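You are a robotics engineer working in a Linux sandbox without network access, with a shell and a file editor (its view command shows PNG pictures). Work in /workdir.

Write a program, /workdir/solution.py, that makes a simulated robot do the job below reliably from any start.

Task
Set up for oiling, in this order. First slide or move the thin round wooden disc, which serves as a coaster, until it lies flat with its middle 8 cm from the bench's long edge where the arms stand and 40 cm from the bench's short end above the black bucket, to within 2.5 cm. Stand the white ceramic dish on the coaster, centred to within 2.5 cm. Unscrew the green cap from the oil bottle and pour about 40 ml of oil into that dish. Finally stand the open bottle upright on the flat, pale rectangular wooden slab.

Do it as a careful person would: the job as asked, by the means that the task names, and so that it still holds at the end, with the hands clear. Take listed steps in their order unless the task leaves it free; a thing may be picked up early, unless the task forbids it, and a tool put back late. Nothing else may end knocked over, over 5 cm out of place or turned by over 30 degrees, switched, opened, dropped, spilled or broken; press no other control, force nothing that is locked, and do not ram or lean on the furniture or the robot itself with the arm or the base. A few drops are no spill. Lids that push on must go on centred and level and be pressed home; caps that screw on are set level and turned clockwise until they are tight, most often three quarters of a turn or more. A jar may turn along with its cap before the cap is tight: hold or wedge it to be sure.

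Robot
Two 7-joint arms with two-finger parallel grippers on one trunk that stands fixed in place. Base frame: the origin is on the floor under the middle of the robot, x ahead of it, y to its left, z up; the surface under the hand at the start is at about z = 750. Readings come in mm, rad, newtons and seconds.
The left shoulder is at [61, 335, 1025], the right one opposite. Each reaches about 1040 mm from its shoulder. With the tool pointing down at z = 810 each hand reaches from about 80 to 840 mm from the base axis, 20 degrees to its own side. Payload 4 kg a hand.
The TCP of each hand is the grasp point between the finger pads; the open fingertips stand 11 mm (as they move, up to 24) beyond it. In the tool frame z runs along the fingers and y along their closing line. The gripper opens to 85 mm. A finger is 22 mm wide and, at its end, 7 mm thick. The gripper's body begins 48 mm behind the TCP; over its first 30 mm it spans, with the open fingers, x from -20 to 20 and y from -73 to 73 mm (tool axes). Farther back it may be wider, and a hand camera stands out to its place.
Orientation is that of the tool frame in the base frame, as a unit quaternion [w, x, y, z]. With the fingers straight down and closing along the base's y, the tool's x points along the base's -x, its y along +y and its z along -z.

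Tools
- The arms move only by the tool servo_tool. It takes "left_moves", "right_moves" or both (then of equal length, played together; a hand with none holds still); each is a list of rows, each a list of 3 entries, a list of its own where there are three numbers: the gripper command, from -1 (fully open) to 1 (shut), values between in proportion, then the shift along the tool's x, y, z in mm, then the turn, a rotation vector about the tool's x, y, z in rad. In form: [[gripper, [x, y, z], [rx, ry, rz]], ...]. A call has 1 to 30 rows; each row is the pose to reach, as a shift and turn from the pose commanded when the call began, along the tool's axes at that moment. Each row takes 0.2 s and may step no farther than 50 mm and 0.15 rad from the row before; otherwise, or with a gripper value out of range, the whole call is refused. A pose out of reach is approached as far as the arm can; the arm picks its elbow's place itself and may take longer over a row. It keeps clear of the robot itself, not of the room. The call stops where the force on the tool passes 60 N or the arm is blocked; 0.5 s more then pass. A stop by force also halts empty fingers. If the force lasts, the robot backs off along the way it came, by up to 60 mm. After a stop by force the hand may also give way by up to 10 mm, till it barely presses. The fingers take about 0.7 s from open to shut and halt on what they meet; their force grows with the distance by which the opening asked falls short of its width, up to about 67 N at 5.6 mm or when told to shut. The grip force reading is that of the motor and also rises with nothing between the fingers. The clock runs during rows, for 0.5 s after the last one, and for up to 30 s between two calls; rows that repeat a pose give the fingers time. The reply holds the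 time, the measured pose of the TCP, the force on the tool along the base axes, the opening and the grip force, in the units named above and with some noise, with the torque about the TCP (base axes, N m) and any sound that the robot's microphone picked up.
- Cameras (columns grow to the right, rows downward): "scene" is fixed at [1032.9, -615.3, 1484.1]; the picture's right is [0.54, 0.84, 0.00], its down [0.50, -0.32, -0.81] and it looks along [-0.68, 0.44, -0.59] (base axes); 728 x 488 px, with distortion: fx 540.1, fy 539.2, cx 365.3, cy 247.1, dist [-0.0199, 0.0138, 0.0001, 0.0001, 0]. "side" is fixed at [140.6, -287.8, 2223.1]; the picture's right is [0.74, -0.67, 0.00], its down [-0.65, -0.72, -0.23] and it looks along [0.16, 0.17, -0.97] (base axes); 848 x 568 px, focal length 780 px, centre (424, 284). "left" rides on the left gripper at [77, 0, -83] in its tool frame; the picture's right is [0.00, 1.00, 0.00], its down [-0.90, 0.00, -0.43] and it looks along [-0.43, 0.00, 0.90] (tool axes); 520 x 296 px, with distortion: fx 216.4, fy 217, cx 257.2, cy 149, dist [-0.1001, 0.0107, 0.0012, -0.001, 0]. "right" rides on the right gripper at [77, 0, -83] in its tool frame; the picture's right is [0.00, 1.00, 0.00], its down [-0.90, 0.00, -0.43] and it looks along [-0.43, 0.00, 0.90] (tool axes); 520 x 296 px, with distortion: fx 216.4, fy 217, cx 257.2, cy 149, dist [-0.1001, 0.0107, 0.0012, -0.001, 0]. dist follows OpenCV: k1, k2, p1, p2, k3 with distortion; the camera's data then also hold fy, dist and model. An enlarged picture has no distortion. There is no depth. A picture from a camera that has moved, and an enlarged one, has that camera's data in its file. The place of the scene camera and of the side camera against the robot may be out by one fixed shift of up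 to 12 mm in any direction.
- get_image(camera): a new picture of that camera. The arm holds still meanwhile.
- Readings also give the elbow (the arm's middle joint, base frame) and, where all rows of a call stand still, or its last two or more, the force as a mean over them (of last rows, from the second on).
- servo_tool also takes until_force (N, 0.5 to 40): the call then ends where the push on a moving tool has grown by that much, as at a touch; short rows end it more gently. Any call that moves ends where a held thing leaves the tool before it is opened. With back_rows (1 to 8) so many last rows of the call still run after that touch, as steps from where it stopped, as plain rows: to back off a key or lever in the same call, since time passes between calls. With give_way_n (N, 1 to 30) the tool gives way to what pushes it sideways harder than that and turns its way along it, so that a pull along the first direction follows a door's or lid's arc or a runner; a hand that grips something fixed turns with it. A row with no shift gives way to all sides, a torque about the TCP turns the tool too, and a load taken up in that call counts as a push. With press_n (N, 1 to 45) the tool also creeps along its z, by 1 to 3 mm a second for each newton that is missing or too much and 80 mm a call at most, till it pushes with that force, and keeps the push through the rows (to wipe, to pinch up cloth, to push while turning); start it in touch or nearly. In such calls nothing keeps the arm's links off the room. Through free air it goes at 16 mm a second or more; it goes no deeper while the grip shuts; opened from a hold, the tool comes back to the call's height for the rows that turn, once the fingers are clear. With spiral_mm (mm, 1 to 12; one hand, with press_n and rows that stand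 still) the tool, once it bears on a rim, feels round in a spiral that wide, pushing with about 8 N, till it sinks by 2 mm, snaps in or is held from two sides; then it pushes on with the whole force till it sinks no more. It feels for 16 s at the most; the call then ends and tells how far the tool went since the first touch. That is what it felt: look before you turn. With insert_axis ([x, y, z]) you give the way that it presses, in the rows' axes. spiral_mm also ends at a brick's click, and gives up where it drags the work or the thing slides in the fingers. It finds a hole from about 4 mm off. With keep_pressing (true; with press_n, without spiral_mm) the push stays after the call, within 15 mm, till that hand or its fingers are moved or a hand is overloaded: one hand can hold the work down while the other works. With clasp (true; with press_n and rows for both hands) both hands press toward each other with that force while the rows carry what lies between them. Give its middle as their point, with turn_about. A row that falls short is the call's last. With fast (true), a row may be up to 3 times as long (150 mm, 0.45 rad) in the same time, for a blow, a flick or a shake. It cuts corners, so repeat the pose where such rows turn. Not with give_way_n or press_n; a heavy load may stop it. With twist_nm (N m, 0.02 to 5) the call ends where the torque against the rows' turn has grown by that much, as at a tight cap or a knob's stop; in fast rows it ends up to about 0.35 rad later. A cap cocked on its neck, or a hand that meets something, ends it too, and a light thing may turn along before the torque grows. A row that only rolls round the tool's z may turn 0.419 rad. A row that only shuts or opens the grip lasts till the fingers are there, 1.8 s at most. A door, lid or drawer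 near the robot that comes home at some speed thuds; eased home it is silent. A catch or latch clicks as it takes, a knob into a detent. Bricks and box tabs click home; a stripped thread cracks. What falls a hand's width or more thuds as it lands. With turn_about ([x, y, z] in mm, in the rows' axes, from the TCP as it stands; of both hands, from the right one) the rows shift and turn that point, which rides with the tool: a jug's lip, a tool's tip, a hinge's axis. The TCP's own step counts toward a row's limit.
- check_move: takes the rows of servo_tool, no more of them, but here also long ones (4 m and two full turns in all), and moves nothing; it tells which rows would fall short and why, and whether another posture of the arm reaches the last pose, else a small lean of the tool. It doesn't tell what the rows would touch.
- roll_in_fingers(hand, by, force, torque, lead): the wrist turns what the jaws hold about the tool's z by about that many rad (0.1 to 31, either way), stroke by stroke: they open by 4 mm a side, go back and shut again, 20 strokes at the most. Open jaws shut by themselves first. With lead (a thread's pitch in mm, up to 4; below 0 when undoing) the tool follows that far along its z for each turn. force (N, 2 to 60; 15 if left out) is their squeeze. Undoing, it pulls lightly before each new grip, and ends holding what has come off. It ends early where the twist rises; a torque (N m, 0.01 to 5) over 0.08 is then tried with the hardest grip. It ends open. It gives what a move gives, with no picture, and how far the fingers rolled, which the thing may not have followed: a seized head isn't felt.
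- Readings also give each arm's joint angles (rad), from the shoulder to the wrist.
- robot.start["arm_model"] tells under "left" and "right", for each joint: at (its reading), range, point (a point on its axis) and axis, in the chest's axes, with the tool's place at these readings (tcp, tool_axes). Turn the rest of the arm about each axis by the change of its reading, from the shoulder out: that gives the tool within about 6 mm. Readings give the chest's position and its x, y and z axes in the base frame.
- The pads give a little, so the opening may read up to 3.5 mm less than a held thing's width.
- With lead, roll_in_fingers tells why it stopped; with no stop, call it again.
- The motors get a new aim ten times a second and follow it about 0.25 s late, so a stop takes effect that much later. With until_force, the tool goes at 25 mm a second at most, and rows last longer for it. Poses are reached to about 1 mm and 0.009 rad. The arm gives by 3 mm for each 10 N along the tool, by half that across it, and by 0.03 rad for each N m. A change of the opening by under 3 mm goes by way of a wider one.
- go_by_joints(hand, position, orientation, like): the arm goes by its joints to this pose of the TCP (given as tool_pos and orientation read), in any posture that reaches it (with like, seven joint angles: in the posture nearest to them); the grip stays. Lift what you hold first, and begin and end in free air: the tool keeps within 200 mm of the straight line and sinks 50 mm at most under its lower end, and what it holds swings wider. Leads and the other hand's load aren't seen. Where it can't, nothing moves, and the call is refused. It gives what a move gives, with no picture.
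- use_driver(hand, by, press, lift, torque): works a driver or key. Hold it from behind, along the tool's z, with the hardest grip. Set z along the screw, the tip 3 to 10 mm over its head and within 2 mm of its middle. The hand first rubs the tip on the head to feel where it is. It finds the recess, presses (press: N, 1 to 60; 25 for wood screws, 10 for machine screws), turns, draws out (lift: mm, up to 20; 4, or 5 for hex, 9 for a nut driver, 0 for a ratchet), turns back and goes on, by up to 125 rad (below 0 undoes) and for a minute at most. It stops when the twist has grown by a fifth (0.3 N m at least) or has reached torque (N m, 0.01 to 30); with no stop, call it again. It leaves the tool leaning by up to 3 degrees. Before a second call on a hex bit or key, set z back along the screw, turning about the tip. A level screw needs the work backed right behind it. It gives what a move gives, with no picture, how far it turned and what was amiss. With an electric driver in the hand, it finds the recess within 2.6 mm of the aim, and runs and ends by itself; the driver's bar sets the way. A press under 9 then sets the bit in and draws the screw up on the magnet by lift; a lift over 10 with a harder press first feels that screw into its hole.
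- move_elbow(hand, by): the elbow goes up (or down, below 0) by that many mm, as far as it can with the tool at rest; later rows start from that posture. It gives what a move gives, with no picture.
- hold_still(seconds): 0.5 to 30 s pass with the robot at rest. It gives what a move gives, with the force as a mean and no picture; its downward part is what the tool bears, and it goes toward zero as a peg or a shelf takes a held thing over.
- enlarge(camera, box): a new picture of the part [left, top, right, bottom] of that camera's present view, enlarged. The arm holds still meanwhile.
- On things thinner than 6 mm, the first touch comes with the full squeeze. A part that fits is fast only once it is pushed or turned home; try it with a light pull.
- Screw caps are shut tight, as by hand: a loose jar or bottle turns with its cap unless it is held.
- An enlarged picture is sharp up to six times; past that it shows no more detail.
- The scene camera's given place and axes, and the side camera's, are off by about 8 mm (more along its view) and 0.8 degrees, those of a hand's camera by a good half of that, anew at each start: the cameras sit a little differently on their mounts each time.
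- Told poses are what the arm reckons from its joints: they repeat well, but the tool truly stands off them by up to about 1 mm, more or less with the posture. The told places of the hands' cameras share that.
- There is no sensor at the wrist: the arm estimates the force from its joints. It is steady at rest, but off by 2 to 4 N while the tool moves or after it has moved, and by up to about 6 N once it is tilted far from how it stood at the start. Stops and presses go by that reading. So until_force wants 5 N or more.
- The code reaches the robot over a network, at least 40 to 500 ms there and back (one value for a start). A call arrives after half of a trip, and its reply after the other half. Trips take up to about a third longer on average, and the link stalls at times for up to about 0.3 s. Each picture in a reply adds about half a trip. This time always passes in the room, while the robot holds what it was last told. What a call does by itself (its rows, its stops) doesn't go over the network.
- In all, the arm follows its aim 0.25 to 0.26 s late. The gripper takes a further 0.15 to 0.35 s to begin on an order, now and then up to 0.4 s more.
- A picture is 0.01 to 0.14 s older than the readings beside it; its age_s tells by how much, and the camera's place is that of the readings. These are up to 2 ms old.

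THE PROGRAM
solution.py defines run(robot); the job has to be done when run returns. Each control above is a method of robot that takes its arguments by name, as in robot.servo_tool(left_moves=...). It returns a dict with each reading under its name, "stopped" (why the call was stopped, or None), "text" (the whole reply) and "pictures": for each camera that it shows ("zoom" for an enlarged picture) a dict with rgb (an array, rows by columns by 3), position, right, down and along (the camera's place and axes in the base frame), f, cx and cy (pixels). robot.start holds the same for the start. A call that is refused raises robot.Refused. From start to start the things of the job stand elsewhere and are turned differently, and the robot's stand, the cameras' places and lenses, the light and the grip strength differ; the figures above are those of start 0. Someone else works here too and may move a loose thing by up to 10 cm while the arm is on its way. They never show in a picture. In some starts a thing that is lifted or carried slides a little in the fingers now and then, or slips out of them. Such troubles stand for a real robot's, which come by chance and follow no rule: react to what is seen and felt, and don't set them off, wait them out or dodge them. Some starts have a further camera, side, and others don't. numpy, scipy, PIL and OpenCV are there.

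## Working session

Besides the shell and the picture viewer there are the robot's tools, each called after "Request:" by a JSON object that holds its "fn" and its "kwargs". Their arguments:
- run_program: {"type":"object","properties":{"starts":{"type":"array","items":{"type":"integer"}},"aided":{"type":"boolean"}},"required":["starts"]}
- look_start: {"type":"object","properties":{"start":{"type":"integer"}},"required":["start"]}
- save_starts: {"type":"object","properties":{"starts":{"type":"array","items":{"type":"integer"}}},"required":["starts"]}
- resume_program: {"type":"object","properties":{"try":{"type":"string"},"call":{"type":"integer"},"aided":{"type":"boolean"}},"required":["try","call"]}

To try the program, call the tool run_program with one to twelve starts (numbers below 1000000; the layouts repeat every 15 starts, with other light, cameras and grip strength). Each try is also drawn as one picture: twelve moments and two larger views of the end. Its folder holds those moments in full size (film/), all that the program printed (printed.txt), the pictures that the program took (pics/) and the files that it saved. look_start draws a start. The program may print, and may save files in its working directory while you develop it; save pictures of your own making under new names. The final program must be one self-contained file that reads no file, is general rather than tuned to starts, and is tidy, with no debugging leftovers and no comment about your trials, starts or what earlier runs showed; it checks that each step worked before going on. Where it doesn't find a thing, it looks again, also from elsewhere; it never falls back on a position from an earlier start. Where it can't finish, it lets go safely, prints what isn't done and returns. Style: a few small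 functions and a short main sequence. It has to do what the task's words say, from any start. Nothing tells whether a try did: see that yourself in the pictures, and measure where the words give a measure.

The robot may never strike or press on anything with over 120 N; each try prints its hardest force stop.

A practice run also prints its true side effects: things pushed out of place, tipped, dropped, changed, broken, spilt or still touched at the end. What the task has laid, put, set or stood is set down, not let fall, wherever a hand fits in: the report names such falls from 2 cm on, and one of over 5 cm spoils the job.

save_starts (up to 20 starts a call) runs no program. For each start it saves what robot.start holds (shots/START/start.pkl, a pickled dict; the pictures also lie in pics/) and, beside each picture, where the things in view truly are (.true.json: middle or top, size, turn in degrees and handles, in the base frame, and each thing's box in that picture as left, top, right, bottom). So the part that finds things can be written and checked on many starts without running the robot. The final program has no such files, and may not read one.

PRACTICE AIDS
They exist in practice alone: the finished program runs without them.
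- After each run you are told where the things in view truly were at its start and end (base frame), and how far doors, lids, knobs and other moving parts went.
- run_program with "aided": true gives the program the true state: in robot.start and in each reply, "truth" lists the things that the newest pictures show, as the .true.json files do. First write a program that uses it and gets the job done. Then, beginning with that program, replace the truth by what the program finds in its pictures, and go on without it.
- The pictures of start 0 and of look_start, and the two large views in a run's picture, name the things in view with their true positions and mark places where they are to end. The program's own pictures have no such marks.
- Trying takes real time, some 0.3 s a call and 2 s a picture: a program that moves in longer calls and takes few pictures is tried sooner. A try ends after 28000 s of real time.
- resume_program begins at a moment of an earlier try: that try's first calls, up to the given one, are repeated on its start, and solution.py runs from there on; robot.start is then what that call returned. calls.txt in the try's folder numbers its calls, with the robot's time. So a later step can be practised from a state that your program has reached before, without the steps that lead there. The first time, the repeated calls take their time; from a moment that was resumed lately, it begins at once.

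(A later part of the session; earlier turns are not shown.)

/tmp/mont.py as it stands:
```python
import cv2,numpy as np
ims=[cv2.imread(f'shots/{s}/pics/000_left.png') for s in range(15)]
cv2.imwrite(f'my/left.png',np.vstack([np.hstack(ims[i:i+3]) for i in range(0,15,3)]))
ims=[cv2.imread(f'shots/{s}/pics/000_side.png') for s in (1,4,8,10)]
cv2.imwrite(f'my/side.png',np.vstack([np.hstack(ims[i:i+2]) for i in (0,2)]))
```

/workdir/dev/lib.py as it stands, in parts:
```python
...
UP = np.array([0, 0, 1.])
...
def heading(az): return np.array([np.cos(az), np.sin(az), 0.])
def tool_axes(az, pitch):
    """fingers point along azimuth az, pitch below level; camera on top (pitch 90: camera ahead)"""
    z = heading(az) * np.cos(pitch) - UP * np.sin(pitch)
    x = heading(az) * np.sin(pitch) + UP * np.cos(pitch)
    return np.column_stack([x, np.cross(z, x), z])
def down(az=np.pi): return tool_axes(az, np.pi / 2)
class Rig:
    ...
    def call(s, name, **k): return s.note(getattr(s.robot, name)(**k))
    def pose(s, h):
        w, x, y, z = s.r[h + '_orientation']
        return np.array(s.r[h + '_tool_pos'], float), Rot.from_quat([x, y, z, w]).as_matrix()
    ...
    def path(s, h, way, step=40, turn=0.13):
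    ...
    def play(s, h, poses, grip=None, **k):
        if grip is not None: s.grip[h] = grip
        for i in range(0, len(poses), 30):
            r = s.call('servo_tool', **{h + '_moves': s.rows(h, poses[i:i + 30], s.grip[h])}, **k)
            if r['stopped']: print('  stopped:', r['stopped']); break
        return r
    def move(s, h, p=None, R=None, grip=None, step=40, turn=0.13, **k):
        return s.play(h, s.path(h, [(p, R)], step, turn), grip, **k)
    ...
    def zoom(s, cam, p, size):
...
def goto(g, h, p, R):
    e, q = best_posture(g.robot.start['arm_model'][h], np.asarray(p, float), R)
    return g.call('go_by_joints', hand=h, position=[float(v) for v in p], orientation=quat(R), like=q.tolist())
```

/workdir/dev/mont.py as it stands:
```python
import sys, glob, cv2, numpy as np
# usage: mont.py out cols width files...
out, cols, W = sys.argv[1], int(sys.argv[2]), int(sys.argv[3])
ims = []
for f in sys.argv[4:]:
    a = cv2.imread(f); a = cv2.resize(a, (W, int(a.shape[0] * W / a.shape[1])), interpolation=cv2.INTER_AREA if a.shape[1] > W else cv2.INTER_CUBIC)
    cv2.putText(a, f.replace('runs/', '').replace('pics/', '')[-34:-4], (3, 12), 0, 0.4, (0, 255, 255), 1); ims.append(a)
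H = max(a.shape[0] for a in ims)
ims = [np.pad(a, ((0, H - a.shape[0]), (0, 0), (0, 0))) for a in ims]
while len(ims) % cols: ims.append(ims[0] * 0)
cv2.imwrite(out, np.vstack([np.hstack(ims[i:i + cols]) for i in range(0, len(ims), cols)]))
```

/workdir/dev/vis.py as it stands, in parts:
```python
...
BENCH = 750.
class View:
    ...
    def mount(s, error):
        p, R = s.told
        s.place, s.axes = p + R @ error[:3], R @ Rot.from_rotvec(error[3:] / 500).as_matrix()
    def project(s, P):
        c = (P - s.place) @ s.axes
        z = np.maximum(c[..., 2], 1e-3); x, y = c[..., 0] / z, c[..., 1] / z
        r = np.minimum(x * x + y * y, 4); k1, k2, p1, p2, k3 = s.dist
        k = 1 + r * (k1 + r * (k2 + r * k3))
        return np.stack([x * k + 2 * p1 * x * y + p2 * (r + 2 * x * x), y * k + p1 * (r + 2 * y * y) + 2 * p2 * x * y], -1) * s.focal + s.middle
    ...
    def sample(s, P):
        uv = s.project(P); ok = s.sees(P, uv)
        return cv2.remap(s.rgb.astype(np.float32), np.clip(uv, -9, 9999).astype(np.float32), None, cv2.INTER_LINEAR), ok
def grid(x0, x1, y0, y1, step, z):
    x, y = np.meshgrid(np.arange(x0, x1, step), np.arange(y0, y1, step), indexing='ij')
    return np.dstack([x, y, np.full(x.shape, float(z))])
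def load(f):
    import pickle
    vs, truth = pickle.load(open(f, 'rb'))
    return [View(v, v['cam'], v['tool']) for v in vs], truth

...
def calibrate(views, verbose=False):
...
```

```bash
cd /workdir; cat >> dev/vis.py <<'E'

def spin(a): return np.array([[np.cos(a), -np.sin(a)], [np.sin(a), np.cos(a)]])
def ring(r, n=120):
    a = np.linspace(0, 2 * np.pi, n, endpoint=False)
    d = np.c_[np.cos(a), np.sin(a)]
    return r * d, d
def polyline(*corners):
    pts, nrm = [], []
    for a, b in zip(np.array(corners[:-1], float), np.array(corners[1:], float)):
        L = np.linalg.norm(b - a); t = np.arange(4, L - 3, 2.)[:, None] / L
        pts.append(a + t * (b - a)); nrm.append(0 * t + [(b - a)[1] / L, -(b - a)[0] / L])
    return np.vstack(pts), np.vstack(nrm)
def warmth(rgb): return np.log((rgb[..., 0] + 8) / (rgb[..., 2] + 8))
def fields(views, G, tints):
    """per cell, over the views that see it: edge direction as a doubled angle, and colour against the bench's"""
    step = G[1, 0, 0] - G[0, 0, 0]
    edge = np.zeros(G.shape[:2], complex); tint = np.zeros(G.shape[:2]); n = np.zeros(G.shape[:2])
    for v in views:
        rgb, ok = v.sample(G)
        if not ok.any(): continue
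        ok = ndimage.binary_erosion(ok, iterations=2, border_value=1)
        L = cv2.GaussianBlur(np.log(rgb + 25), (0, 0), max(0.7, 1.0 / step))
        L = np.dstack([L.mean(2), 2 * (L[..., 0] - L[..., 2])])
        gx, gy = np.gradient(L, step, axis=(0, 1))
        J = ((gx + 1j * gy) ** 2).sum(2); m = np.sqrt((gx ** 2 + gy ** 2).sum(2))
        edge += ok * J / (m + 1e-9) / (m + 0.03); tint += ok * (warmth(rgb) - tints[v.name]); n += ok
    return edge / np.maximum(n, 1), tint / np.maximum(n, 1), n > 0
def along(field, pts, weights):
    """mean of field * weights over the points (in cells), for every placing of them"""
    r = int(np.abs(pts).max()) + 2; k = np.zeros((2 * r + 1, 2 * r + 1), np.float32)
    base = np.floor(pts).astype(int); f = pts - base
    for d in ((0, 0), (0, 1), (1, 0), (1, 1)):
        np.add.at(k, tuple((base + d + r).T), weights * np.prod(np.where(d, f, 1 - f), 1) / len(pts))
    return cv2.filter2D(np.float32(field), -1, k, borderType=cv2.BORDER_CONSTANT)
def search(views, G, outline, angles, tint_range, tints):
    step = G[1, 0, 0] - G[0, 0, 0]
    edge, tint, seen = fields(views, G, tints)
    wrong = np.clip(np.maximum(tint_range[0] - tint, tint - tint_range[1]) / 0.1, 0, 1) * seen
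    out = []
    for a in angles:
        pts, nrm = outline[0] @ spin(a).T / step, outline[1] @ spin(a).T
        d = (nrm[:, 0] + 1j * nrm[:, 1]) ** 2
        out.append(along(edge.real, pts, d.real) + along(edge.imag, pts, d.imag) - 0.4 * along(wrong, pts - nrm * 7 / step, 1))
    return np.array(out), tint
def peaks(S, G, angles, n=2, apart=25):
    S = S.copy(); out = []; step = G[1, 0, 0] - G[0, 0, 0]
    for _ in range(n):
        k, i, j = np.unravel_index(S.argmax(), S.shape)
        out.append((G[i, j, :2].copy(), angles[k], float(S[k, i, j]), (i, j)))
        S[:, np.linalg.norm(G[..., :2] - G[i, j, :2], axis=2) < apart] = -9
    return out
def bench_tints(views):
    G = grid(400, 640, -500, 200, 5, BENCH); t = {}
    for v in views:
        rgb, ok = v.sample(G); t.setdefault(v.name, []).append(warmth(rgb)[ok])
    return {k: np.median(np.concatenate(a)) for k, a in t.items()}
E
cat > /tmp/cal.py <<'E'
import sys,time,glob,pickle; sys.path.insert(0,'dev')
from vis import *
np.set_printoptions(precision=1,suppress=True)
out={}
for f in glob.glob('runs/009*/views.pkl')+glob.glob('runs/010*/views.pkl'):
    vs,T=load(f); c=calibrate(vs); s=int(f.split('start')[1].split('/')[0]); out[s]=(vs,T,c)
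pickle.dump(out,open('my/sets.pkl','wb'))
E
python3 /tmp/cal.py
cat > /tmp/o.py <<'E'
import sys,time,pickle; sys.path.insert(0,'dev')
from vis import *
np.set_printoptions(precision=1,suppress=True)
S=pickle.load(open('my/sets.pkl','rb'))
shapes={'thin plinth':(ring(54.5),780,[0],(-.08,.25)),'oil dish':(ring(49.3),791,[0],(-.6,-.15)),
 'square plinth':(polyline((-55,-45),(55,-45),(55,45),(-55,45),(-55,-45)),775,np.radians(np.arange(0,180,4)),(-.08,.25)),
 'carving bench':(polyline((690,-300),(690,0),(0,0),(0,-900)),750,np.radians(np.arange(-3,3.1,.5)),(-.12,.15))}
for s in sorted(S):
    vs,T,c=S[s]; tints=bench_tints(vs); line=f'{s:2d}'; t0=time.time()
    for n,(o,z,ang,tr) in shapes.items():
        G=grid(150,1100,-850,500,2,z); Sc,tint=search(vs,G,o,ang,tr,tints); pk=peaks(Sc,G,ang)
        t=T[n]; true=np.array(t['centre'][:2]) if 'centre' in t else np.array(t['top'][:2])+[-345,670]
        i,j=pk[0][3]
        line+=f' | {pk[0][0]-true} {pk[0][2]:.2f}/{pk[1][2]:.2f} tint {tint[i-10:i+10,j-10:j+10].mean():.2f}'+(f' a{np.degrees(pk[0][1]):.1f}' if n[0]=='c' else '')
    print(line, '%.1fs'%(time.time()-t0))
E
python3 /tmp/o.py
```

```text
 0 | [-1.  1.] 0.63/0.22 tint 0.02 | [-1. -1.] 0.64/0.51 tint -0.20 | [-1.  1.] 0.55/0.27 tint 0.07 | [-5. 10.] 0.44/0.27 tint 0.03 a0.0 5.9s
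 1 | [ 1. -2.] 0.58/0.26 tint 0.06 | [-1. -4.] 0.60/0.40 tint -0.15 | [ 0. -1.] 0.60/0.27 tint 0.14 | [-3.  6.] 0.53/0.33 tint 0.01 a0.0 6.0s
 2 | [ 0. -2.] 0.62/0.25 tint 0.04 | [ 0. -3.] 0.63/0.23 tint -0.20 | [ 0. -2.] 0.64/0.29 tint 0.12 | [-3.  8.] 0.47/0.31 tint -0.06 a0.0 6.1s
 3 | [ 0. -1.] 0.62/0.29 tint 0.07 | [-1. -2.] 0.67/0.41 tint -0.16 | [-1. -1.] 0.61/0.30 tint 0.14 | [-5.  8.] 0.49/0.32 tint -0.08 a0.0 6.3s
 4 | [-1.  0.] 0.64/0.22 tint 0.07 | [-1.  1.] 0.67/0.45 tint -0.31 | [0. 0.] 0.64/0.28 tint 0.12 | [-5. 10.] 0.48/0.29 tint -0.08 a0.0 6.0s
 5 | [0. 1.] 0.67/0.26 tint 0.03 | [ 0. -1.] 0.66/0.42 tint -0.17 | [-1.  1.] 0.63/0.26 tint 0.12 | [-5.  8.] 0.51/0.31 tint -0.02 a0.0 6.0s
 6 | [-2.  0.] 0.61/0.28 tint 0.03 | [-1. -2.] 0.63/0.41 tint -0.18 | [-1.  0.] 0.61/0.28 tint 0.12 | [-5.  8.] 0.47/0.31 tint -0.08 a0.0 5.7s
 7 | [-2.  1.] 0.44/0.22 tint -0.01 | [-1. -1.] 0.52/0.44 tint -0.18 | [-1.  1.] 0.52/0.27 tint 0.12 | [-5. 10.] 0.37/0.27 tint -0.11 a0.0 5.8s
 8 | [0. 1.] 0.61/0.24 tint 0.01 | [-1. -2.] 0.66/0.52 tint -0.21 | [0. 0.] 0.62/0.26 tint 0.10 | [-3.  8.] 0.50/0.30 tint 0.01 a0.0 5.8s
 9 | [ 0. -1.] 0.51/0.24 tint -0.00 | [-3. -3.] 0.58/0.34 tint -0.31 | [-2. -2.] 0.54/0.28 tint 0.13 | [-5.  6.] 0.45/0.32 tint -0.07 a0.0 5.7s
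10 | [1. 1.] 0.66/0.23 tint 0.05 | [0. 0.] 0.70/0.52 tint -0.24 | [-1. -1.] 0.68/0.31 tint 0.13 | [-3.  8.] 0.49/0.26 tint -0.16 a0.0 5.6s
11 | [ 0. -1.] 0.64/0.25 tint 0.00 | [-1. -3.] 0.62/0.37 tint -0.20 | [-1. -1.] 0.60/0.28 tint 0.14 | [-5.  8.] 0.47/0.29 tint -0.02 a0.0 5.6s
12 | [0. 0.] 0.55/0.25 tint -0.03 | [-2. -2.] 0.60/0.39 tint -0.17 | [0. 0.] 0.60/0.29 tint 0.13 | [-5.  8.] 0.47/0.29 tint -0.02 a0.0 5.9s
13 | [ 1. -1.] 0.64/0.28 tint 0.08 | [ 0. -2.] 0.66/0.50 tint -0.17 | [2. 0.] 0.61/0.26 tint 0.12 | [-3.  8.] 0.53/0.32 tint -0.04 a0.0 5.8s
14 | [-1.  0.] 0.62/0.28 tint 0.05 | [-2. -1.] 0.59/0.50 tint -0.17 | [-1. -1.] 0.59/0.27 tint 0.13 | [-3.  8.] 0.45/0.30 tint -0.06 a0.0 6.0s
```

```bash
cd /workdir; cat > /tmp/o.py <<'E'
import sys,time,pickle; sys.path.insert(0,'dev')
from vis import *
S=pickle.load(open('my/sets.pkl','rb'))
def relief(views,x0,y0):
    levels=np.arange(0,90,8.); cost=[]
    for h in levels:
        G=grid(x0,x0+700,y0-1000,y0,3,750+h); L=[];O=[]
        for v in views:
            rgb,ok=v.sample(G); l=np.log(rgb+20); w=ok.astype(np.float32)[...,None]
            l=l-cv2.blur(l*w,(25,25))/(cv2.blur(w,(25,25))[...,None]+1e-6)
            L.append(l); O.append(ok)
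        L=np.array(L);O=np.array(O); n=O.sum(0)
        mean=(L*O[...,None]).sum(0)/np.maximum(n,1)[...,None]
        d=np.minimum(np.abs(L-mean).mean(3),0.12)
        c=np.where(n>2,(d*O).sum(0)/np.maximum(n-1,1),0.05)
        cost.append(cv2.blur(c,(7,7)))
    cost=np.array(cost)
    H=levels[cost.argmin(0)]; gain=cost[0]-cost.min(0)
    return H,gain,cost[0]
rows=[]
for s in (0,7,9,10):
    vs,T,c=S[s]; b=T['carving bench']['top']; t0=time.time()
    H,gain,c0=relief(vs,b[0]-350,b[1]+680); print(time.time()-t0)
    G=grid(b[0]-350,b[0]+350,b[1]-320,b[1]+680,3,750); a=[v for v in vs if v.name=='side'][0].sample(G)[0][...,::-1].astype(np.uint8)
    cm=lambda x:cv2.applyColorMap(np.clip(x,0,255).astype(np.uint8),cv2.COLORMAP_TURBO)
    rows.append(np.hstack([a,cm(H*3),cm(H*3*(gain>0.008)),cm(c0*2500)]))
cv2.imwrite('my/m.png',np.vstack(rows))
E
python3 /tmp/o.py
```

```text
0.9836900234222412
0.9275515079498291
0.9628565311431885
0.9626328945159912
```

View /workdir/my/m.png

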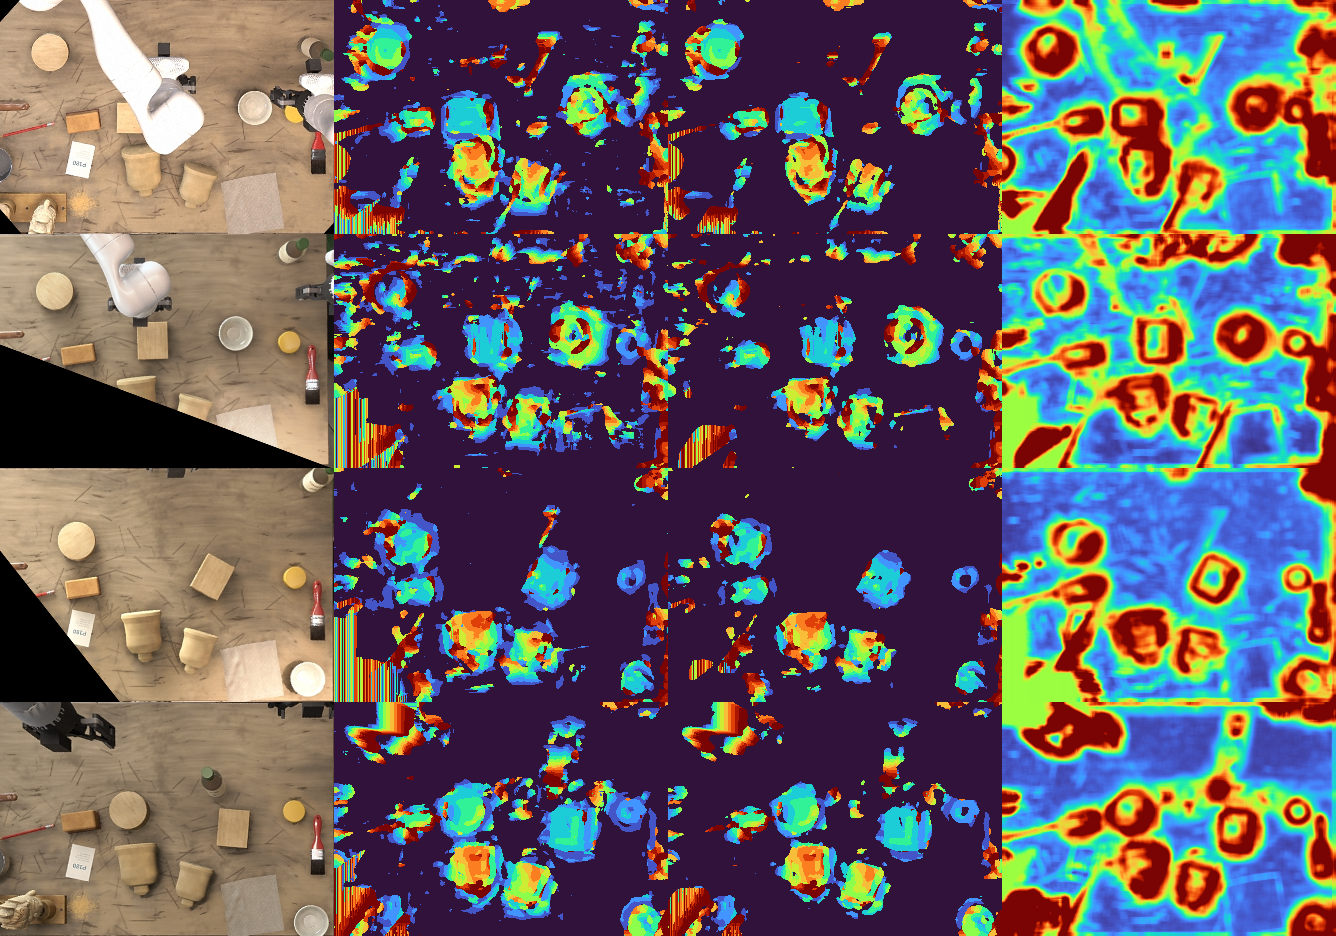

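```bash
cd /workdir; cat > /tmp/o.py <<'E'
import sys,time,pickle,warnings; sys.path.insert(0,'dev')
from vis import *
warnings.simplefilter('ignore')
S=pickle.load(open('my/sets.pkl','rb'))
def relief(views,x0,y0):
    levels=np.arange(0,90,8.); cost=[]
    for h in levels:
        G=grid(x0,x0+700,y0-1000,y0,2.5,750+h); L=[]
        for v in views:
            rgb,ok=v.sample(G); l=cv2.GaussianBlur(np.log(rgb.mean(2)+20),(0,0),0.8); l=l-cv2.GaussianBlur(l,(0,0),5)
            l=l/np.sqrt(cv2.blur(l*l,(9,9))+1e-4)
            L.append((l,ndimage.minimum_filter(ok,9)))
        tot=np.zeros(G.shape[:2]); n=np.zeros(G.shape[:2])
        for i,(a,oa) in enumerate(L):
            for b,ob in L[:i]:
                tot+=(oa&ob)*np.maximum(cv2.blur(a*b,(9,9)),0)**2; n+=oa&ob
        cost.append(tot/(n+2))
    cost=np.array(cost)
    H=levels[cost.argmax(0)]; gain=cost.max(0)/(cost[0]+0.05)
    return H,gain,cost[0]
rows=[]
for s in (0,7,9,10,13):
    vs,T,c=S[s]; b=T['carving bench']['top']; t0=time.time()
    H,gain,c0=relief(vs,b[0]-350,b[1]+680); print(time.time()-t0)
    G=grid(b[0]-350,b[0]+350,b[1]-320,b[1]+680,2.5,750); a=[v for v in vs if v.name=='side'][0].sample(G)[0][...,::-1].astype(np.uint8)
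    cm=lambda x:cv2.applyColorMap(np.clip(x,0,255).astype(np.uint8),cv2.COLORMAP_TURBO)
    M=ndimage.median_filter(H*(gain>1.2),11)
    rows.append(np.hstack([a,cm(H*3),cm(M*3),cm(c0*400)]))
cv2.imwrite('my/m.png',cv2.resize(np.vstack(rows),None,fx=.75,fy=.75,interpolation=cv2.INTER_AREA))
E
python3 /tmp/o.py
```

```text
1.560481071472168
1.4236130714416504
1.3524730205535889
1.4351470470428467
1.339663028717041
```

View /workdir/my/m.png

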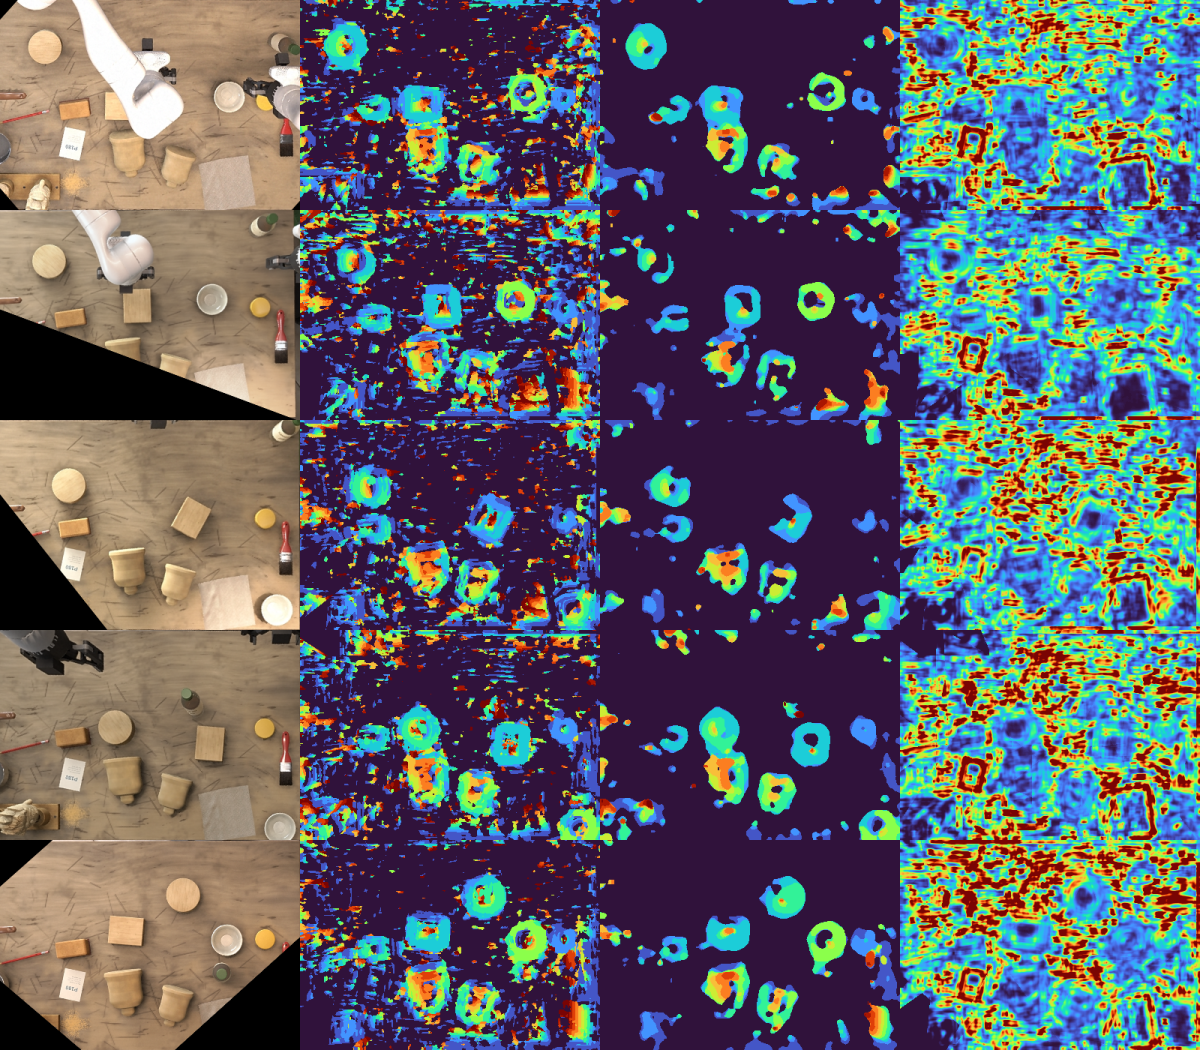

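```bash
cd /workdir; cat >> dev/vis.py <<'E'

def from_file(f, name, cal=None, tool=None):
    import json
    pic = json.load(open(f[:-4] + '.json')); pic['rgb'] = cv2.imread(f)[..., ::-1]
    v = View(pic, name, tool)
    if cal is not None: v.mount(cal[name])
    return v
E
cat > /tmp/o.py <<'E'
import sys,time,pickle; sys.path.insert(0,'dev')
from vis import *
np.set_printoptions(precision=2,suppress=True)
S=pickle.load(open('my/sets.pkl','rb')); cal=S[0][2]
# half pixel check
for a,b,n,G in (('000_left','003_zoom','left',grid(500,640,0,240,1,780)),('000_scene','002_zoom','scene',grid(520,640,20,200,1,780))):
    A=from_file(f'runs/002_start0/pics/{a}.png',n); B=from_file(f'runs/002_start0/pics/{b}.png',n)
    for off in (0,.5):
        A.middle=A.middle-off; B.middle=B.middle-off
        fa=A.sample(G)[0].mean(2); fb=cv2.GaussianBlur(B.sample(G)[0].mean(2),(0,0),1)
        W=np.eye(2,3,dtype=np.float32); cv2.findTransformECC(fa,fb,W,cv2.MOTION_TRANSLATION); print(n,off,W[:,2])
def circ(c,r,z): return np.c_[ring(r)[0]+c,np.full(120,z)]
def draw(v,curves,k=1,col=(0,255,255)):
    im=cv2.resize(np.ascontiguousarray(v.rgb[...,::-1]),None,fx=k,fy=k,interpolation=cv2.INTER_CUBIC)
    for c in curves:
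        for p in v.project(c)*k: cv2.circle(im,tuple(int(x) for x in p),0,col,-1)
    return im
c=[395,248]
cv=[circ(c,15.3,911),circ(c,15.3,893.5),circ(c,15.5,889),circ(c,28,858),circ(c,28,750)]
v=from_file('runs/002_start0/pics/001_zoom.png','scene',cal); a=draw(v,cv,2)[80:920,400:900]
v=from_file('runs/005_start0/pics/037_left.png','left',cal); v.rgb=np.clip(v.rgb*1.8,0,255).astype(np.uint8); b=draw(v,cv,3)[:840,500:1000]
v=from_file('runs/008_start0/pics/115_zoom.png','scene',cal)
cv2.imwrite('my/m.png',np.hstack([a,b]))
E
python3 /tmp/o.py
```

```text
left 0 [0.06 1.03]
left 0.5 [-0.7   0.19]
scene 0 [-1.35  0.55]
scene 0.5 [-1.09 -0.66]
```

View /workdir/my/m.png

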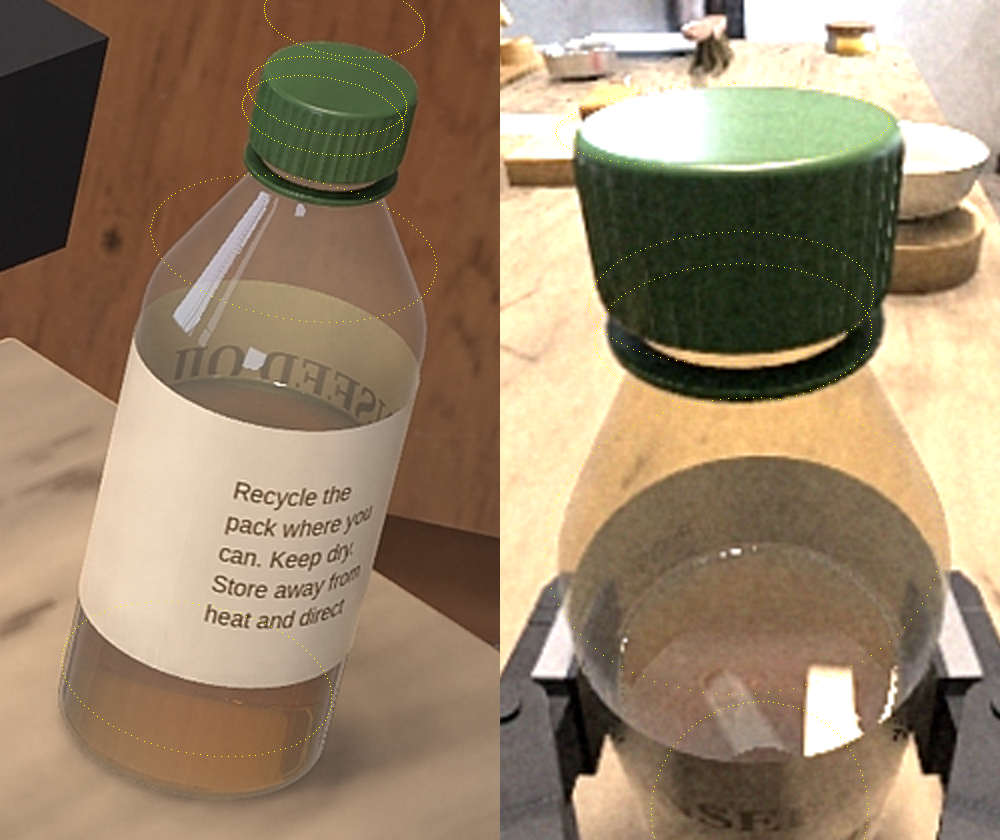

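```bash
cd /workdir; cat > /tmp/o.py <<'E'
import sys,time,pickle; sys.path.insert(0,'dev')
from vis import *
np.set_printoptions(precision=1,suppress=True)
S=pickle.load(open('my/sets.pkl','rb'))
for s in sorted(S):
    vs,T,c=S[s]; tints=bench_tints(vs); line=f'{s:2d}'
    for cam in ('left','right','scene','side'):
        line+=' |'+cam[:2]
        for n,r,z in (('thin plinth',54.5,780),('oil dish',49.3,791)):
            true=np.array(T[n]['centre'][:2]); G=grid(true[0]-80,true[0]+80,true[1]-80,true[1]+80,1,z)
            Sc,_=search([v for v in vs if v.name==cam],G,ring(r,240),[0],(-9,9),tints); pk=peaks(Sc,G,[0],1)[0]
            line+=' %3d %3d,'%tuple(pk[0]-true) if pk[2]>0.35 else '   -    ,'
    print(line, c['scene'])
E
python3 /tmp/o.py
```

```text
 0 |le   -    ,  -1   0, |ri  -2   1,  -1  -2, |sc   1  -2,   7 -15, |si  -2   0,  -1  -1, [ 1.5 -0.4  8.4  3.9  1.4 -1.6]
 1 |le   0  -1,   1   2, |ri   0  -1,   1  -1, |sc   0  -2,   0  -7, |si   0  -1,   0  -2, [ 9.6  0.1 -9.3  6.3  0.   1.7]
 2 |le   0   0,  -2  -2, |ri  -1  -1,  -1  -4, |sc   0  -1,   1  -2, |si   0  -1,  -1  -2, [  9.3  -1.6 -19.7   1.3   4.3   6.5]
 3 |le  -1   0,  -1  -2, |ri  -1  -1,  -1  -3, |sc   0  -1,   0  -2, |si  -1  -1,  -1  -1, [ -0.1 -10.1   1.6  -0.9   2.2  -7.2]
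 4 |le  -1   2,  -1   2, |ri  -1   1,  -4   1, |sc   1   1,  -1   2, |si   0   1,  -1   2, [13.5 -6.2  4.7  2.1 -0.2  1.3]
 5 |le   0   2,  -1  -1, |ri   0   1,   2   2, |sc   0   1,  -1   2, |si   0   1,   0  -1, [11.   0.5 -8.8 -0.   1.9 -6.1]
 6 |le  -2   1,  -3  -2, |ri  -2   0,   0   0, |sc  -1   0,  -1  -3, |si  -2   0,  -2  -2, [  2.1   6.9 -17.7  -5.9  -2.3  -1.4]
 7 |le  -1   5,  -2   0, |ri  -1   2,  -2  -1, |sc   7 -25,  -1 -26, |si   1 -16,  -4 -18, [ 5.4  1.5  5.1 -0.9  1.9 -5.1]
 8 |le  -2   1,  -1  -1, |ri  -1   0,  -1  -1, |sc   0   0,   0  -1, |si   0   1,   0  -1, [ 0.4  1.7  4.9 -3.9 -2.5  4.3]
 9 |le  -1  -1,  -3  -2, |ri  -1   0,  -4  -4, |sc   4 -17,   3 -11, |si  -1  -1,  -2  -2, [-1.3  0.3  0.1  1.7  2.3 -1.9]
10 |le   0   1,  -2  -1, |ri   0   0,  -1  -1, |sc   1   0,   1  -1, |si   0   0,   0   0, [-8.  -4.6 13.   0.7  3.   3.4]
11 |le   0   0,  -3  -2, |ri  -1  -1,   0   0, |sc   1   0,  -1  -1, |si   0   0,  -2  -2, [ -2.3   3.3 -20.5  -2.1   3.    8.1]
12 |le   1   0,  -2  -1, |ri   1   0,  -1  -3, |sc   1  -1,   0  -1, |si   1  -1,  -1  -2, [-12.1  -0.9  -4.4  -5.3   1.7   1.4]
13 |le   0   0,  -1  -1, |ri   1  -1,   0  -2, |sc   1  -1,   1  -2, |si   1   0,   0   0, [-1.9 12.7  1.3 -4.4 -1.6  2. ]
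14 |le  -1   1,  -1  -1, |ri   0   0,  -2  -2, |sc   4  -8,  -3 -18, |si  -1   0,  -1  -1, [ 3.   3.5 13.4  0.3  5.8 -3.3]
```

```bash
cd /workdir; cat > solution.py <<'E'
import sys; sys.path.insert(0, '/workdir/dev')
from lib import *
import pickle
def run(robot):
    g = Rig(robot); g.grip['left'] = 1
    d = g.true('oil dish', 'right'); b = g.true('oil bottle', 'scene')
    p0, R0 = g.pose('left'); u = heading(np.radians(170))
    lip0 = np.array([b[0], b[1], 908]) + u * 12
    def at(tilt):
        S = Rot.from_rotvec(np.cross(UP, u) * np.radians(tilt)).as_matrix()
        p = d - u * np.interp(tilt, [0, 50], [125, 10]) + S @ (p0 - lip0); p[2] = 875
        return p, S @ R0
    out = []
    def level():
        g.play('left', g.path('left', [at(t) for t in (40, 20, 0)], 15, 0.08))
        r = g.call('hold_still', seconds=20); pics = []
        for tcp, R in (([d[0], d[1] - 10, 990], down(np.radians(270))), ([d[0], d[1] - 130, 900], tool_axes(np.radians(90), np.radians(22)))):
            g.move('right', tcp, R) if False else goto(g, 'right', tcp, R)
            pics.append(g.zoom('right', d + [0, 0, 10], 125))
        pics.append(g.zoom('left', g.pose('left')[0] + [0, 0, 10], 90))
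        print(r['left_mean force'], r['left_ft_torque']); out.append((pics, g.pose('left')))
        goto(g, 'right', [d[0], d[1] - 120, 1020], down(np.radians(270)))
    goto(g, 'right', [d[0], d[1] - 120, 1020], down(np.radians(270)))
    g.move('left', p0 + [0, 0, 50]); g.move('left', [d[0] + 150, d[1], 875], step=20); g.move('left', *at(0), step=20)
    level()
    for t in (85, 86.2, 87.4, 88.6, 89.8, 91, 92.5):
        g.play('left', g.path('left', [at(a) for a in (20, 40, 60, 80)], 15, 0.08) )
        g.play('left', g.path('left', [at(t)], 15, 0.02)); g.call('hold_still', seconds=6)
        g.play('left', g.path('left', [at(70)], 15, 0.05)); print(t, end=' ')
        level()
    pickle.dump(out, open('levels.pkl', 'wb')); print(g.truth['oil dish'])
E
```

```text
(no output)
```

Request:
{"fn": "resume_program", "kwargs": {"try": "007_start0", "call": 46, "aided": true}}

```text
start 0: the program ran to its end; ended at 661 s after 122 calls; force stops 0; side effects: oil bottle tipped; spilled 16 ml or g; oil bottle is still touched; something was spilt; picture: runs/011_start0/film.png
truly, at the start (base frame, mm): thin plinth middle [413.0, -517.0, 765.0], turned 1.0 degrees; carving bench top [610.0, -350.0, 750.0], turned -90.0 degrees; oil dish middle [571.0, 83.0, 771.0], turned 153.0 degrees; oil bottle middle [395.0, 248.0, 829.0], turned -162.0 degrees; square plinth middle [607.0, -265.0, 762.0], turned 89.0 degrees; oil bottle cap middle [395.0, 248.0, 903.0], turned -162.0 degrees; wax cake middle [590.0, 210.0, 759.0], turned -90.0 degrees; paint brush middle [690.0, 280.0, 757.0], turned 0.0 degrees
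truly, at the end (base frame, mm): thin plinth middle [345.0, -87.0, 765.0], turned 1.0 degrees; carving bench top [610.0, -350.0, 750.0], turned -90.0 degrees; oil dish middle [346.0, -87.0, 801.0], turned 128.0 degrees; oil bottle middle [480.0, -116.0, 871.0], turned 176.0 degrees; square plinth middle [607.0, -265.0, 762.0], turned 89.0 degrees; oil bottle cap middle [401.0, -300.0, 758.0], turned -157.0 degrees; pale torso blank middle [764.0, -241.0, 782.0], turned 96.0 degrees; small torso blank middle [811.0, -89.0, 778.0], turned 74.0 degrees; wax cake middle [590.0, 210.0, 759.0], turned -90.0 degrees; sanding block middle [620.0, -420.0, 766.0], turned -82.0 degrees; sandpaper sheet middle [740.0, -430.0, 750.0], its own corners [[698.0, -386.0, 750.0], [684.0, -454.0, 750.0], [782.0, -475.0, 750.0], [796.0, -406.0, 750.0]], 100% lying open
[-0.25, 2.43, 1.49] [0.71, 0.0, 0.05]
85 [0.52, 2.61, 1.32] [0.49, -0.31, 0.06]
86.2 [0.62, 3.11, 1.76] [0.65, -0.02, -0.07]
87.4 [-0.14, 2.33, 1.75] [0.59, -0.18, 0.04]
88.6 [0.04, 1.24, 1.45] [0.66, -0.08, 0.0]
89.8 [-0.07, 2.62, 1.68] [0.41, -0.06, 0.25]
91 [-0.09, 2.32, 3.02] [0.77, -0.03, 0.26]
92.5 [0.65, 2.3, 3.15] [0.59, -0.32, 0.1]
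{'name': 'oil dish', 'centre': [346.0, -87.0, 801.0], 'size': [100.0, 98.0, 41.0], 'yaw': 128.0, 'tilt': 0, 'foot_top_z': [780.0, 821.0]}
```

```bash
cd /workdir; python3 - <<'E'
import pickle,cv2,numpy as np
o=pickle.load(open('runs/011_start0/levels.pkl','rb'))
cols=[np.vstack([cv2.resize(p['rgb'][...,::-1],(260,148),interpolation=cv2.INTER_AREA) for p in pics]) for pics,_ in o]
cv2.imwrite('my/m.png',np.vstack([np.hstack(cols[:4]),np.hstack(cols[4:])]))
print([np.round(p[1][0]) for p in o])
E
```

```text
[array([ 481., -107.,  875.]), array([ 481., -108.,  876.]), array([ 481., -109.,  875.]), array([ 481., -108.,  875.]), array([ 427., -106.,  850.]), array([ 480., -108.,  875.]), array([ 481., -108.,  875.]), array([ 481., -108.,  875.])]
```

View /workdir/my/m.png

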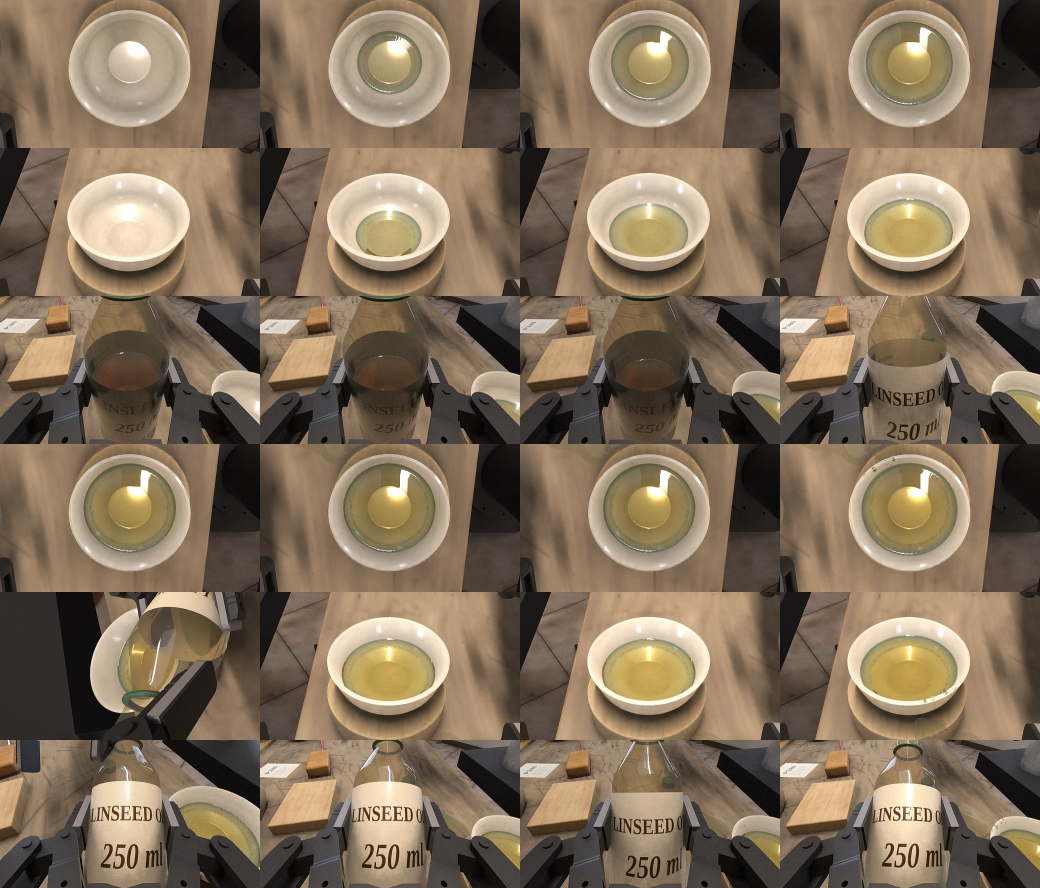

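```bash
cd /workdir; cat runs/011_start0/printed.txt | cut -c1-200 | head -20; sed -n '95,125p' runs/011_start0/calls.txt | tr '\n' ';'; ls runs/011_start0/film; python3 - <<'E'
import pickle,numpy as np
o=pickle.load(open('runs/011_start0/levels.pkl','rb'))
for pics,t in o: print([np.round(p['position']).tolist() for p in pics])
E
python3 dev/mont.py my/m.png 3 480 runs/011_start0/film/0[4-9]*.png
```

```text
[-0.25, 2.43, 1.49] [0.71, 0.0, 0.05]
85 [0.52, 2.61, 1.32] [0.49, -0.31, 0.06]
86.2 [0.62, 3.11, 1.76] [0.65, -0.02, -0.07]
87.4 [-0.14, 2.33, 1.75] [0.59, -0.18, 0.04]
88.6 [0.04, 1.24, 1.45] [0.66, -0.08, 0.0]
89.8 [-0.07, 2.62, 1.68] [0.41, -0.06, 0.25]
91 [-0.09, 2.32, 3.02] [0.77, -0.03, 0.26]
92.5 [0.65, 2.3, 3.15] [0.59, -0.32, 0.1]
{'name': 'oil dish', 'centre': [346.0, -87.0, 801.0], 'size': [100.0, 98.0, 41.0], 'yaw': 128.0, 'tilt': 0, 'foot_top_z': [780.0, 821.0]}
95 342.3 s servo_tool;96 349.2 s hold_still;97 351.4 s servo_tool;98 355.7 s servo_tool;99 376.6 s hold_still;100 378.8 s go_by_joints;101 379.2 s get_image;102 379.7 s enlarge;103 389.2 s go_by_joints;104 389.6 s get_image;105 390.1 s enlarge;106 390.6 s get_image;107 391.2 s enlarge;108 399.8 s go_by_joints;109 404.7 s servo_tool;110 407.1 s servo_tool;111 414.1 s hold_still;112 416.4 s servo_tool;113 420.7 s servo_tool;114 441.6 s hold_still;115 444.0 s go_by_joints;116 444.4 s get_image;117 445.0 s enlarge;118 452.6 s go_by_joints;119 453.0 s get_image;120 453.6 s enlarge;121 454.1 s get_image;122 454.7 s enlarge;123 461.9 s go_by_joints;124 466.8 s servo_tool;125 469.5 s servo_tool;00_133s.png
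01_150s.png
02_181s.png
03_219s.png
04_260s.png
05_291s.png
06_335s.png
07_377s.png
08_442s.png
09_533s.png
10_603s.png
11_661s.png
[[346.0, -174.0, 1072.0], [346.0, -264.0, 1002.0], [494.0, -38.0, 963.0]]
[[346.0, -174.0, 1073.0], [346.0, -265.0, 1001.0], [493.0, -38.0, 963.0]]
[[346.0, -173.0, 1073.0], [346.0, -265.0, 1002.0], [494.0, -38.0, 963.0]]
[[346.0, -174.0, 1072.0], [346.0, -264.0, 1002.0], [494.0, -38.0, 962.0]]
[[346.0, -174.0, 1072.0], [484.0, -199.0, 979.0], [446.0, -46.0, 945.0]]
[[346.0, -173.0, 1073.0], [346.0, -265.0, 1002.0], [492.0, -38.0, 962.0]]
[[346.0, -174.0, 1072.0], [346.0, -265.0, 1002.0], [494.0, -37.0, 962.0]]
[[346.0, -173.0, 1072.0], [346.0, -265.0, 1002.0], [494.0, -38.0, 962.0]]
```

View /workdir/my/m.png

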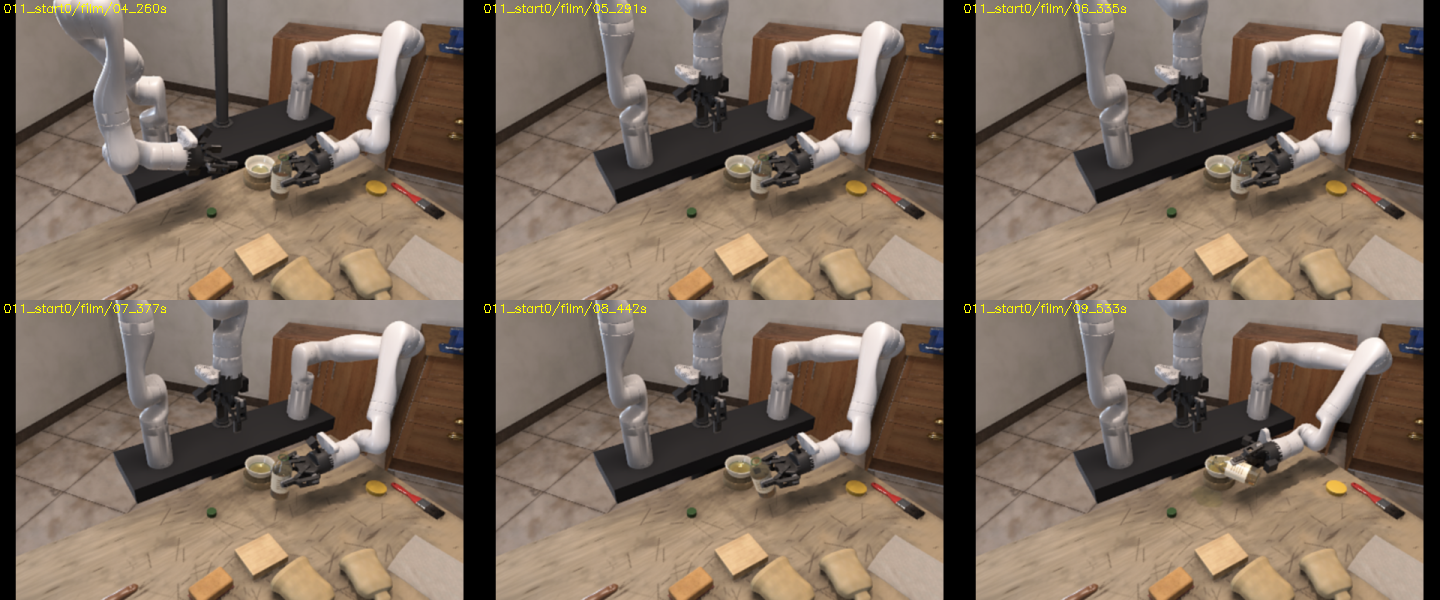

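```bash
cd /workdir; cat > /tmp/p.py <<'E'
import sys,time,pickle; sys.path.insert(0,'dev')
from vis import *
from scipy.optimize import minimize
np.set_printoptions(precision=2,suppress=True)
S=pickle.load(open('my/sets.pkl','rb')); cal=S[0][2]
o=pickle.load(open('runs/011_start0/levels.pkl','rb'))
def mk(p): v=View(p,'right'); v.mount(cal['right']); v.f=v.rgb.astype(np.float32); return v
def samp(v,P):
    uv=(v.project(P)-.5).astype(np.float32); return cv2.remap(v.f,uv.reshape(1,-1,2),None,cv2.INTER_LINEAR)[0]
D=ring(1,360)[1]
def circ(c,r,z): return np.c_[D*r+c,np.full(len(D),z)]
def edge(v,c,r,z,ch,d=.35): return np.log(samp(v,circ(c,r+d,z))@ch+5)-np.log(samp(v,circ(c,r-d,z))@ch+5)
B=np.array([0,0,1.]); 
def rim(v):
    best=max((np.mean(np.clip(-edge(v,np.array([346+dx,-87+dy]),r,821,B,.6),0,.3)),dx,dy,r) for dx in np.arange(-3,3.1,1) for dy in np.arange(-3,3.1,1) for r in (48.5,49,49.5,50))
    x=minimize(lambda x:-np.mean(np.clip(-edge(v,x[:2],x[2],821,B,.6),0,.3)),[346+best[1],-87+best[2],best[3]],method='Nelder-Mead',options=dict(initial_simplex=np.array([346+best[1],-87+best[2],best[3]])+np.vstack([np.zeros(3),np.eye(3)*.4]))).x
    return x
ims=[]; res=[]
for k,(pics,_) in enumerate(o):
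    vs=[mk(p) for p in pics[:2]]
    if k==4: vs=vs[:1]
    rims=[rim(v) for v in vs]
    def score(r,z):
        t=0
        for v,c in zip(vs,rims):
            P=circ(c[:2],r,z); d=v.place-P; X=P+d*((821-z)/d[:,2:]); vis=np.linalg.norm(X[:,:2]-c[:2],axis=1)<46
            e=edge(v,c[:2],r,z,np.ones(3)/3,.5); e=np.clip(e,0,.15) if k else np.clip(np.abs(e),0,.1); t+=np.sum(e*vis)/max(vis.sum(),120)
        return t
    best=max((score(r,z),r,z) for r in np.arange(14,46,.5) for z in np.arange(781,812,.75))
    best=max((score(r,z),r,z) for r in best[1]+np.arange(-.6,.61,.1) for z in best[2]+np.arange(-1,1.01,.1))
    print(k,[r for r in rims],'score %.3f r %.2f z %.2f'%(best[0],best[1],best[2]-780)); res.append(best[1:])
    if k in (0,3,7):
      for v,c in zip(vs,rims):
        im=np.ascontiguousarray(v.rgb[...,::-1]).copy()
        for P in (circ(c[:2],c[2],821),circ(c[:2],*best[1:])):
            for p in v.project(P)[::4]: im[int(p[1]),int(p[0])]=(0,0,255)
        ims.append(im[:,90:430])
cv2.imwrite('my/m.png',cv2.resize(np.hstack([np.vstack(ims[i:i+2]) for i in (0,2,4)]),None,fx=1.4,fy=1.4,interpolation=cv2.INTER_CUBIC))
E
python3 /tmp/p.py
```

```text
0 [array([344.31, -86.36,  50.13]), array([347.77, -90.81,  49.18])] score 0.124 r 19.40 z 8.50
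1 [array([344., -86.,  50.]), array([347.39, -90.58,  49.23])] score 0.294 r 29.00 z 13.40
2 [array([344., -86.,  50.]), array([347.73, -90.8 ,  49.23])] score 0.294 r 34.70 z 16.85
3 [array([344., -86.,  50.]), array([347.42, -90.89,  49.19])] score 0.294 r 38.30 z 18.95
4 [array([344., -86.,  50.])] score 0.150 r 40.30 z 22.90
5 [array([344.26, -86.05,  50.06]), array([347.45, -90.76,  49.31])] score 0.292 r 40.30 z 22.95
6 [array([344.13, -86.18,  50.01]), array([347.69, -90.5 ,  49.33])] score 0.293 r 40.10 z 23.15
7 [array([344.15, -86.49,  50.14]), array([347.44, -90.62,  49.47])] score 0.292 r 41.30 z 26.70
```

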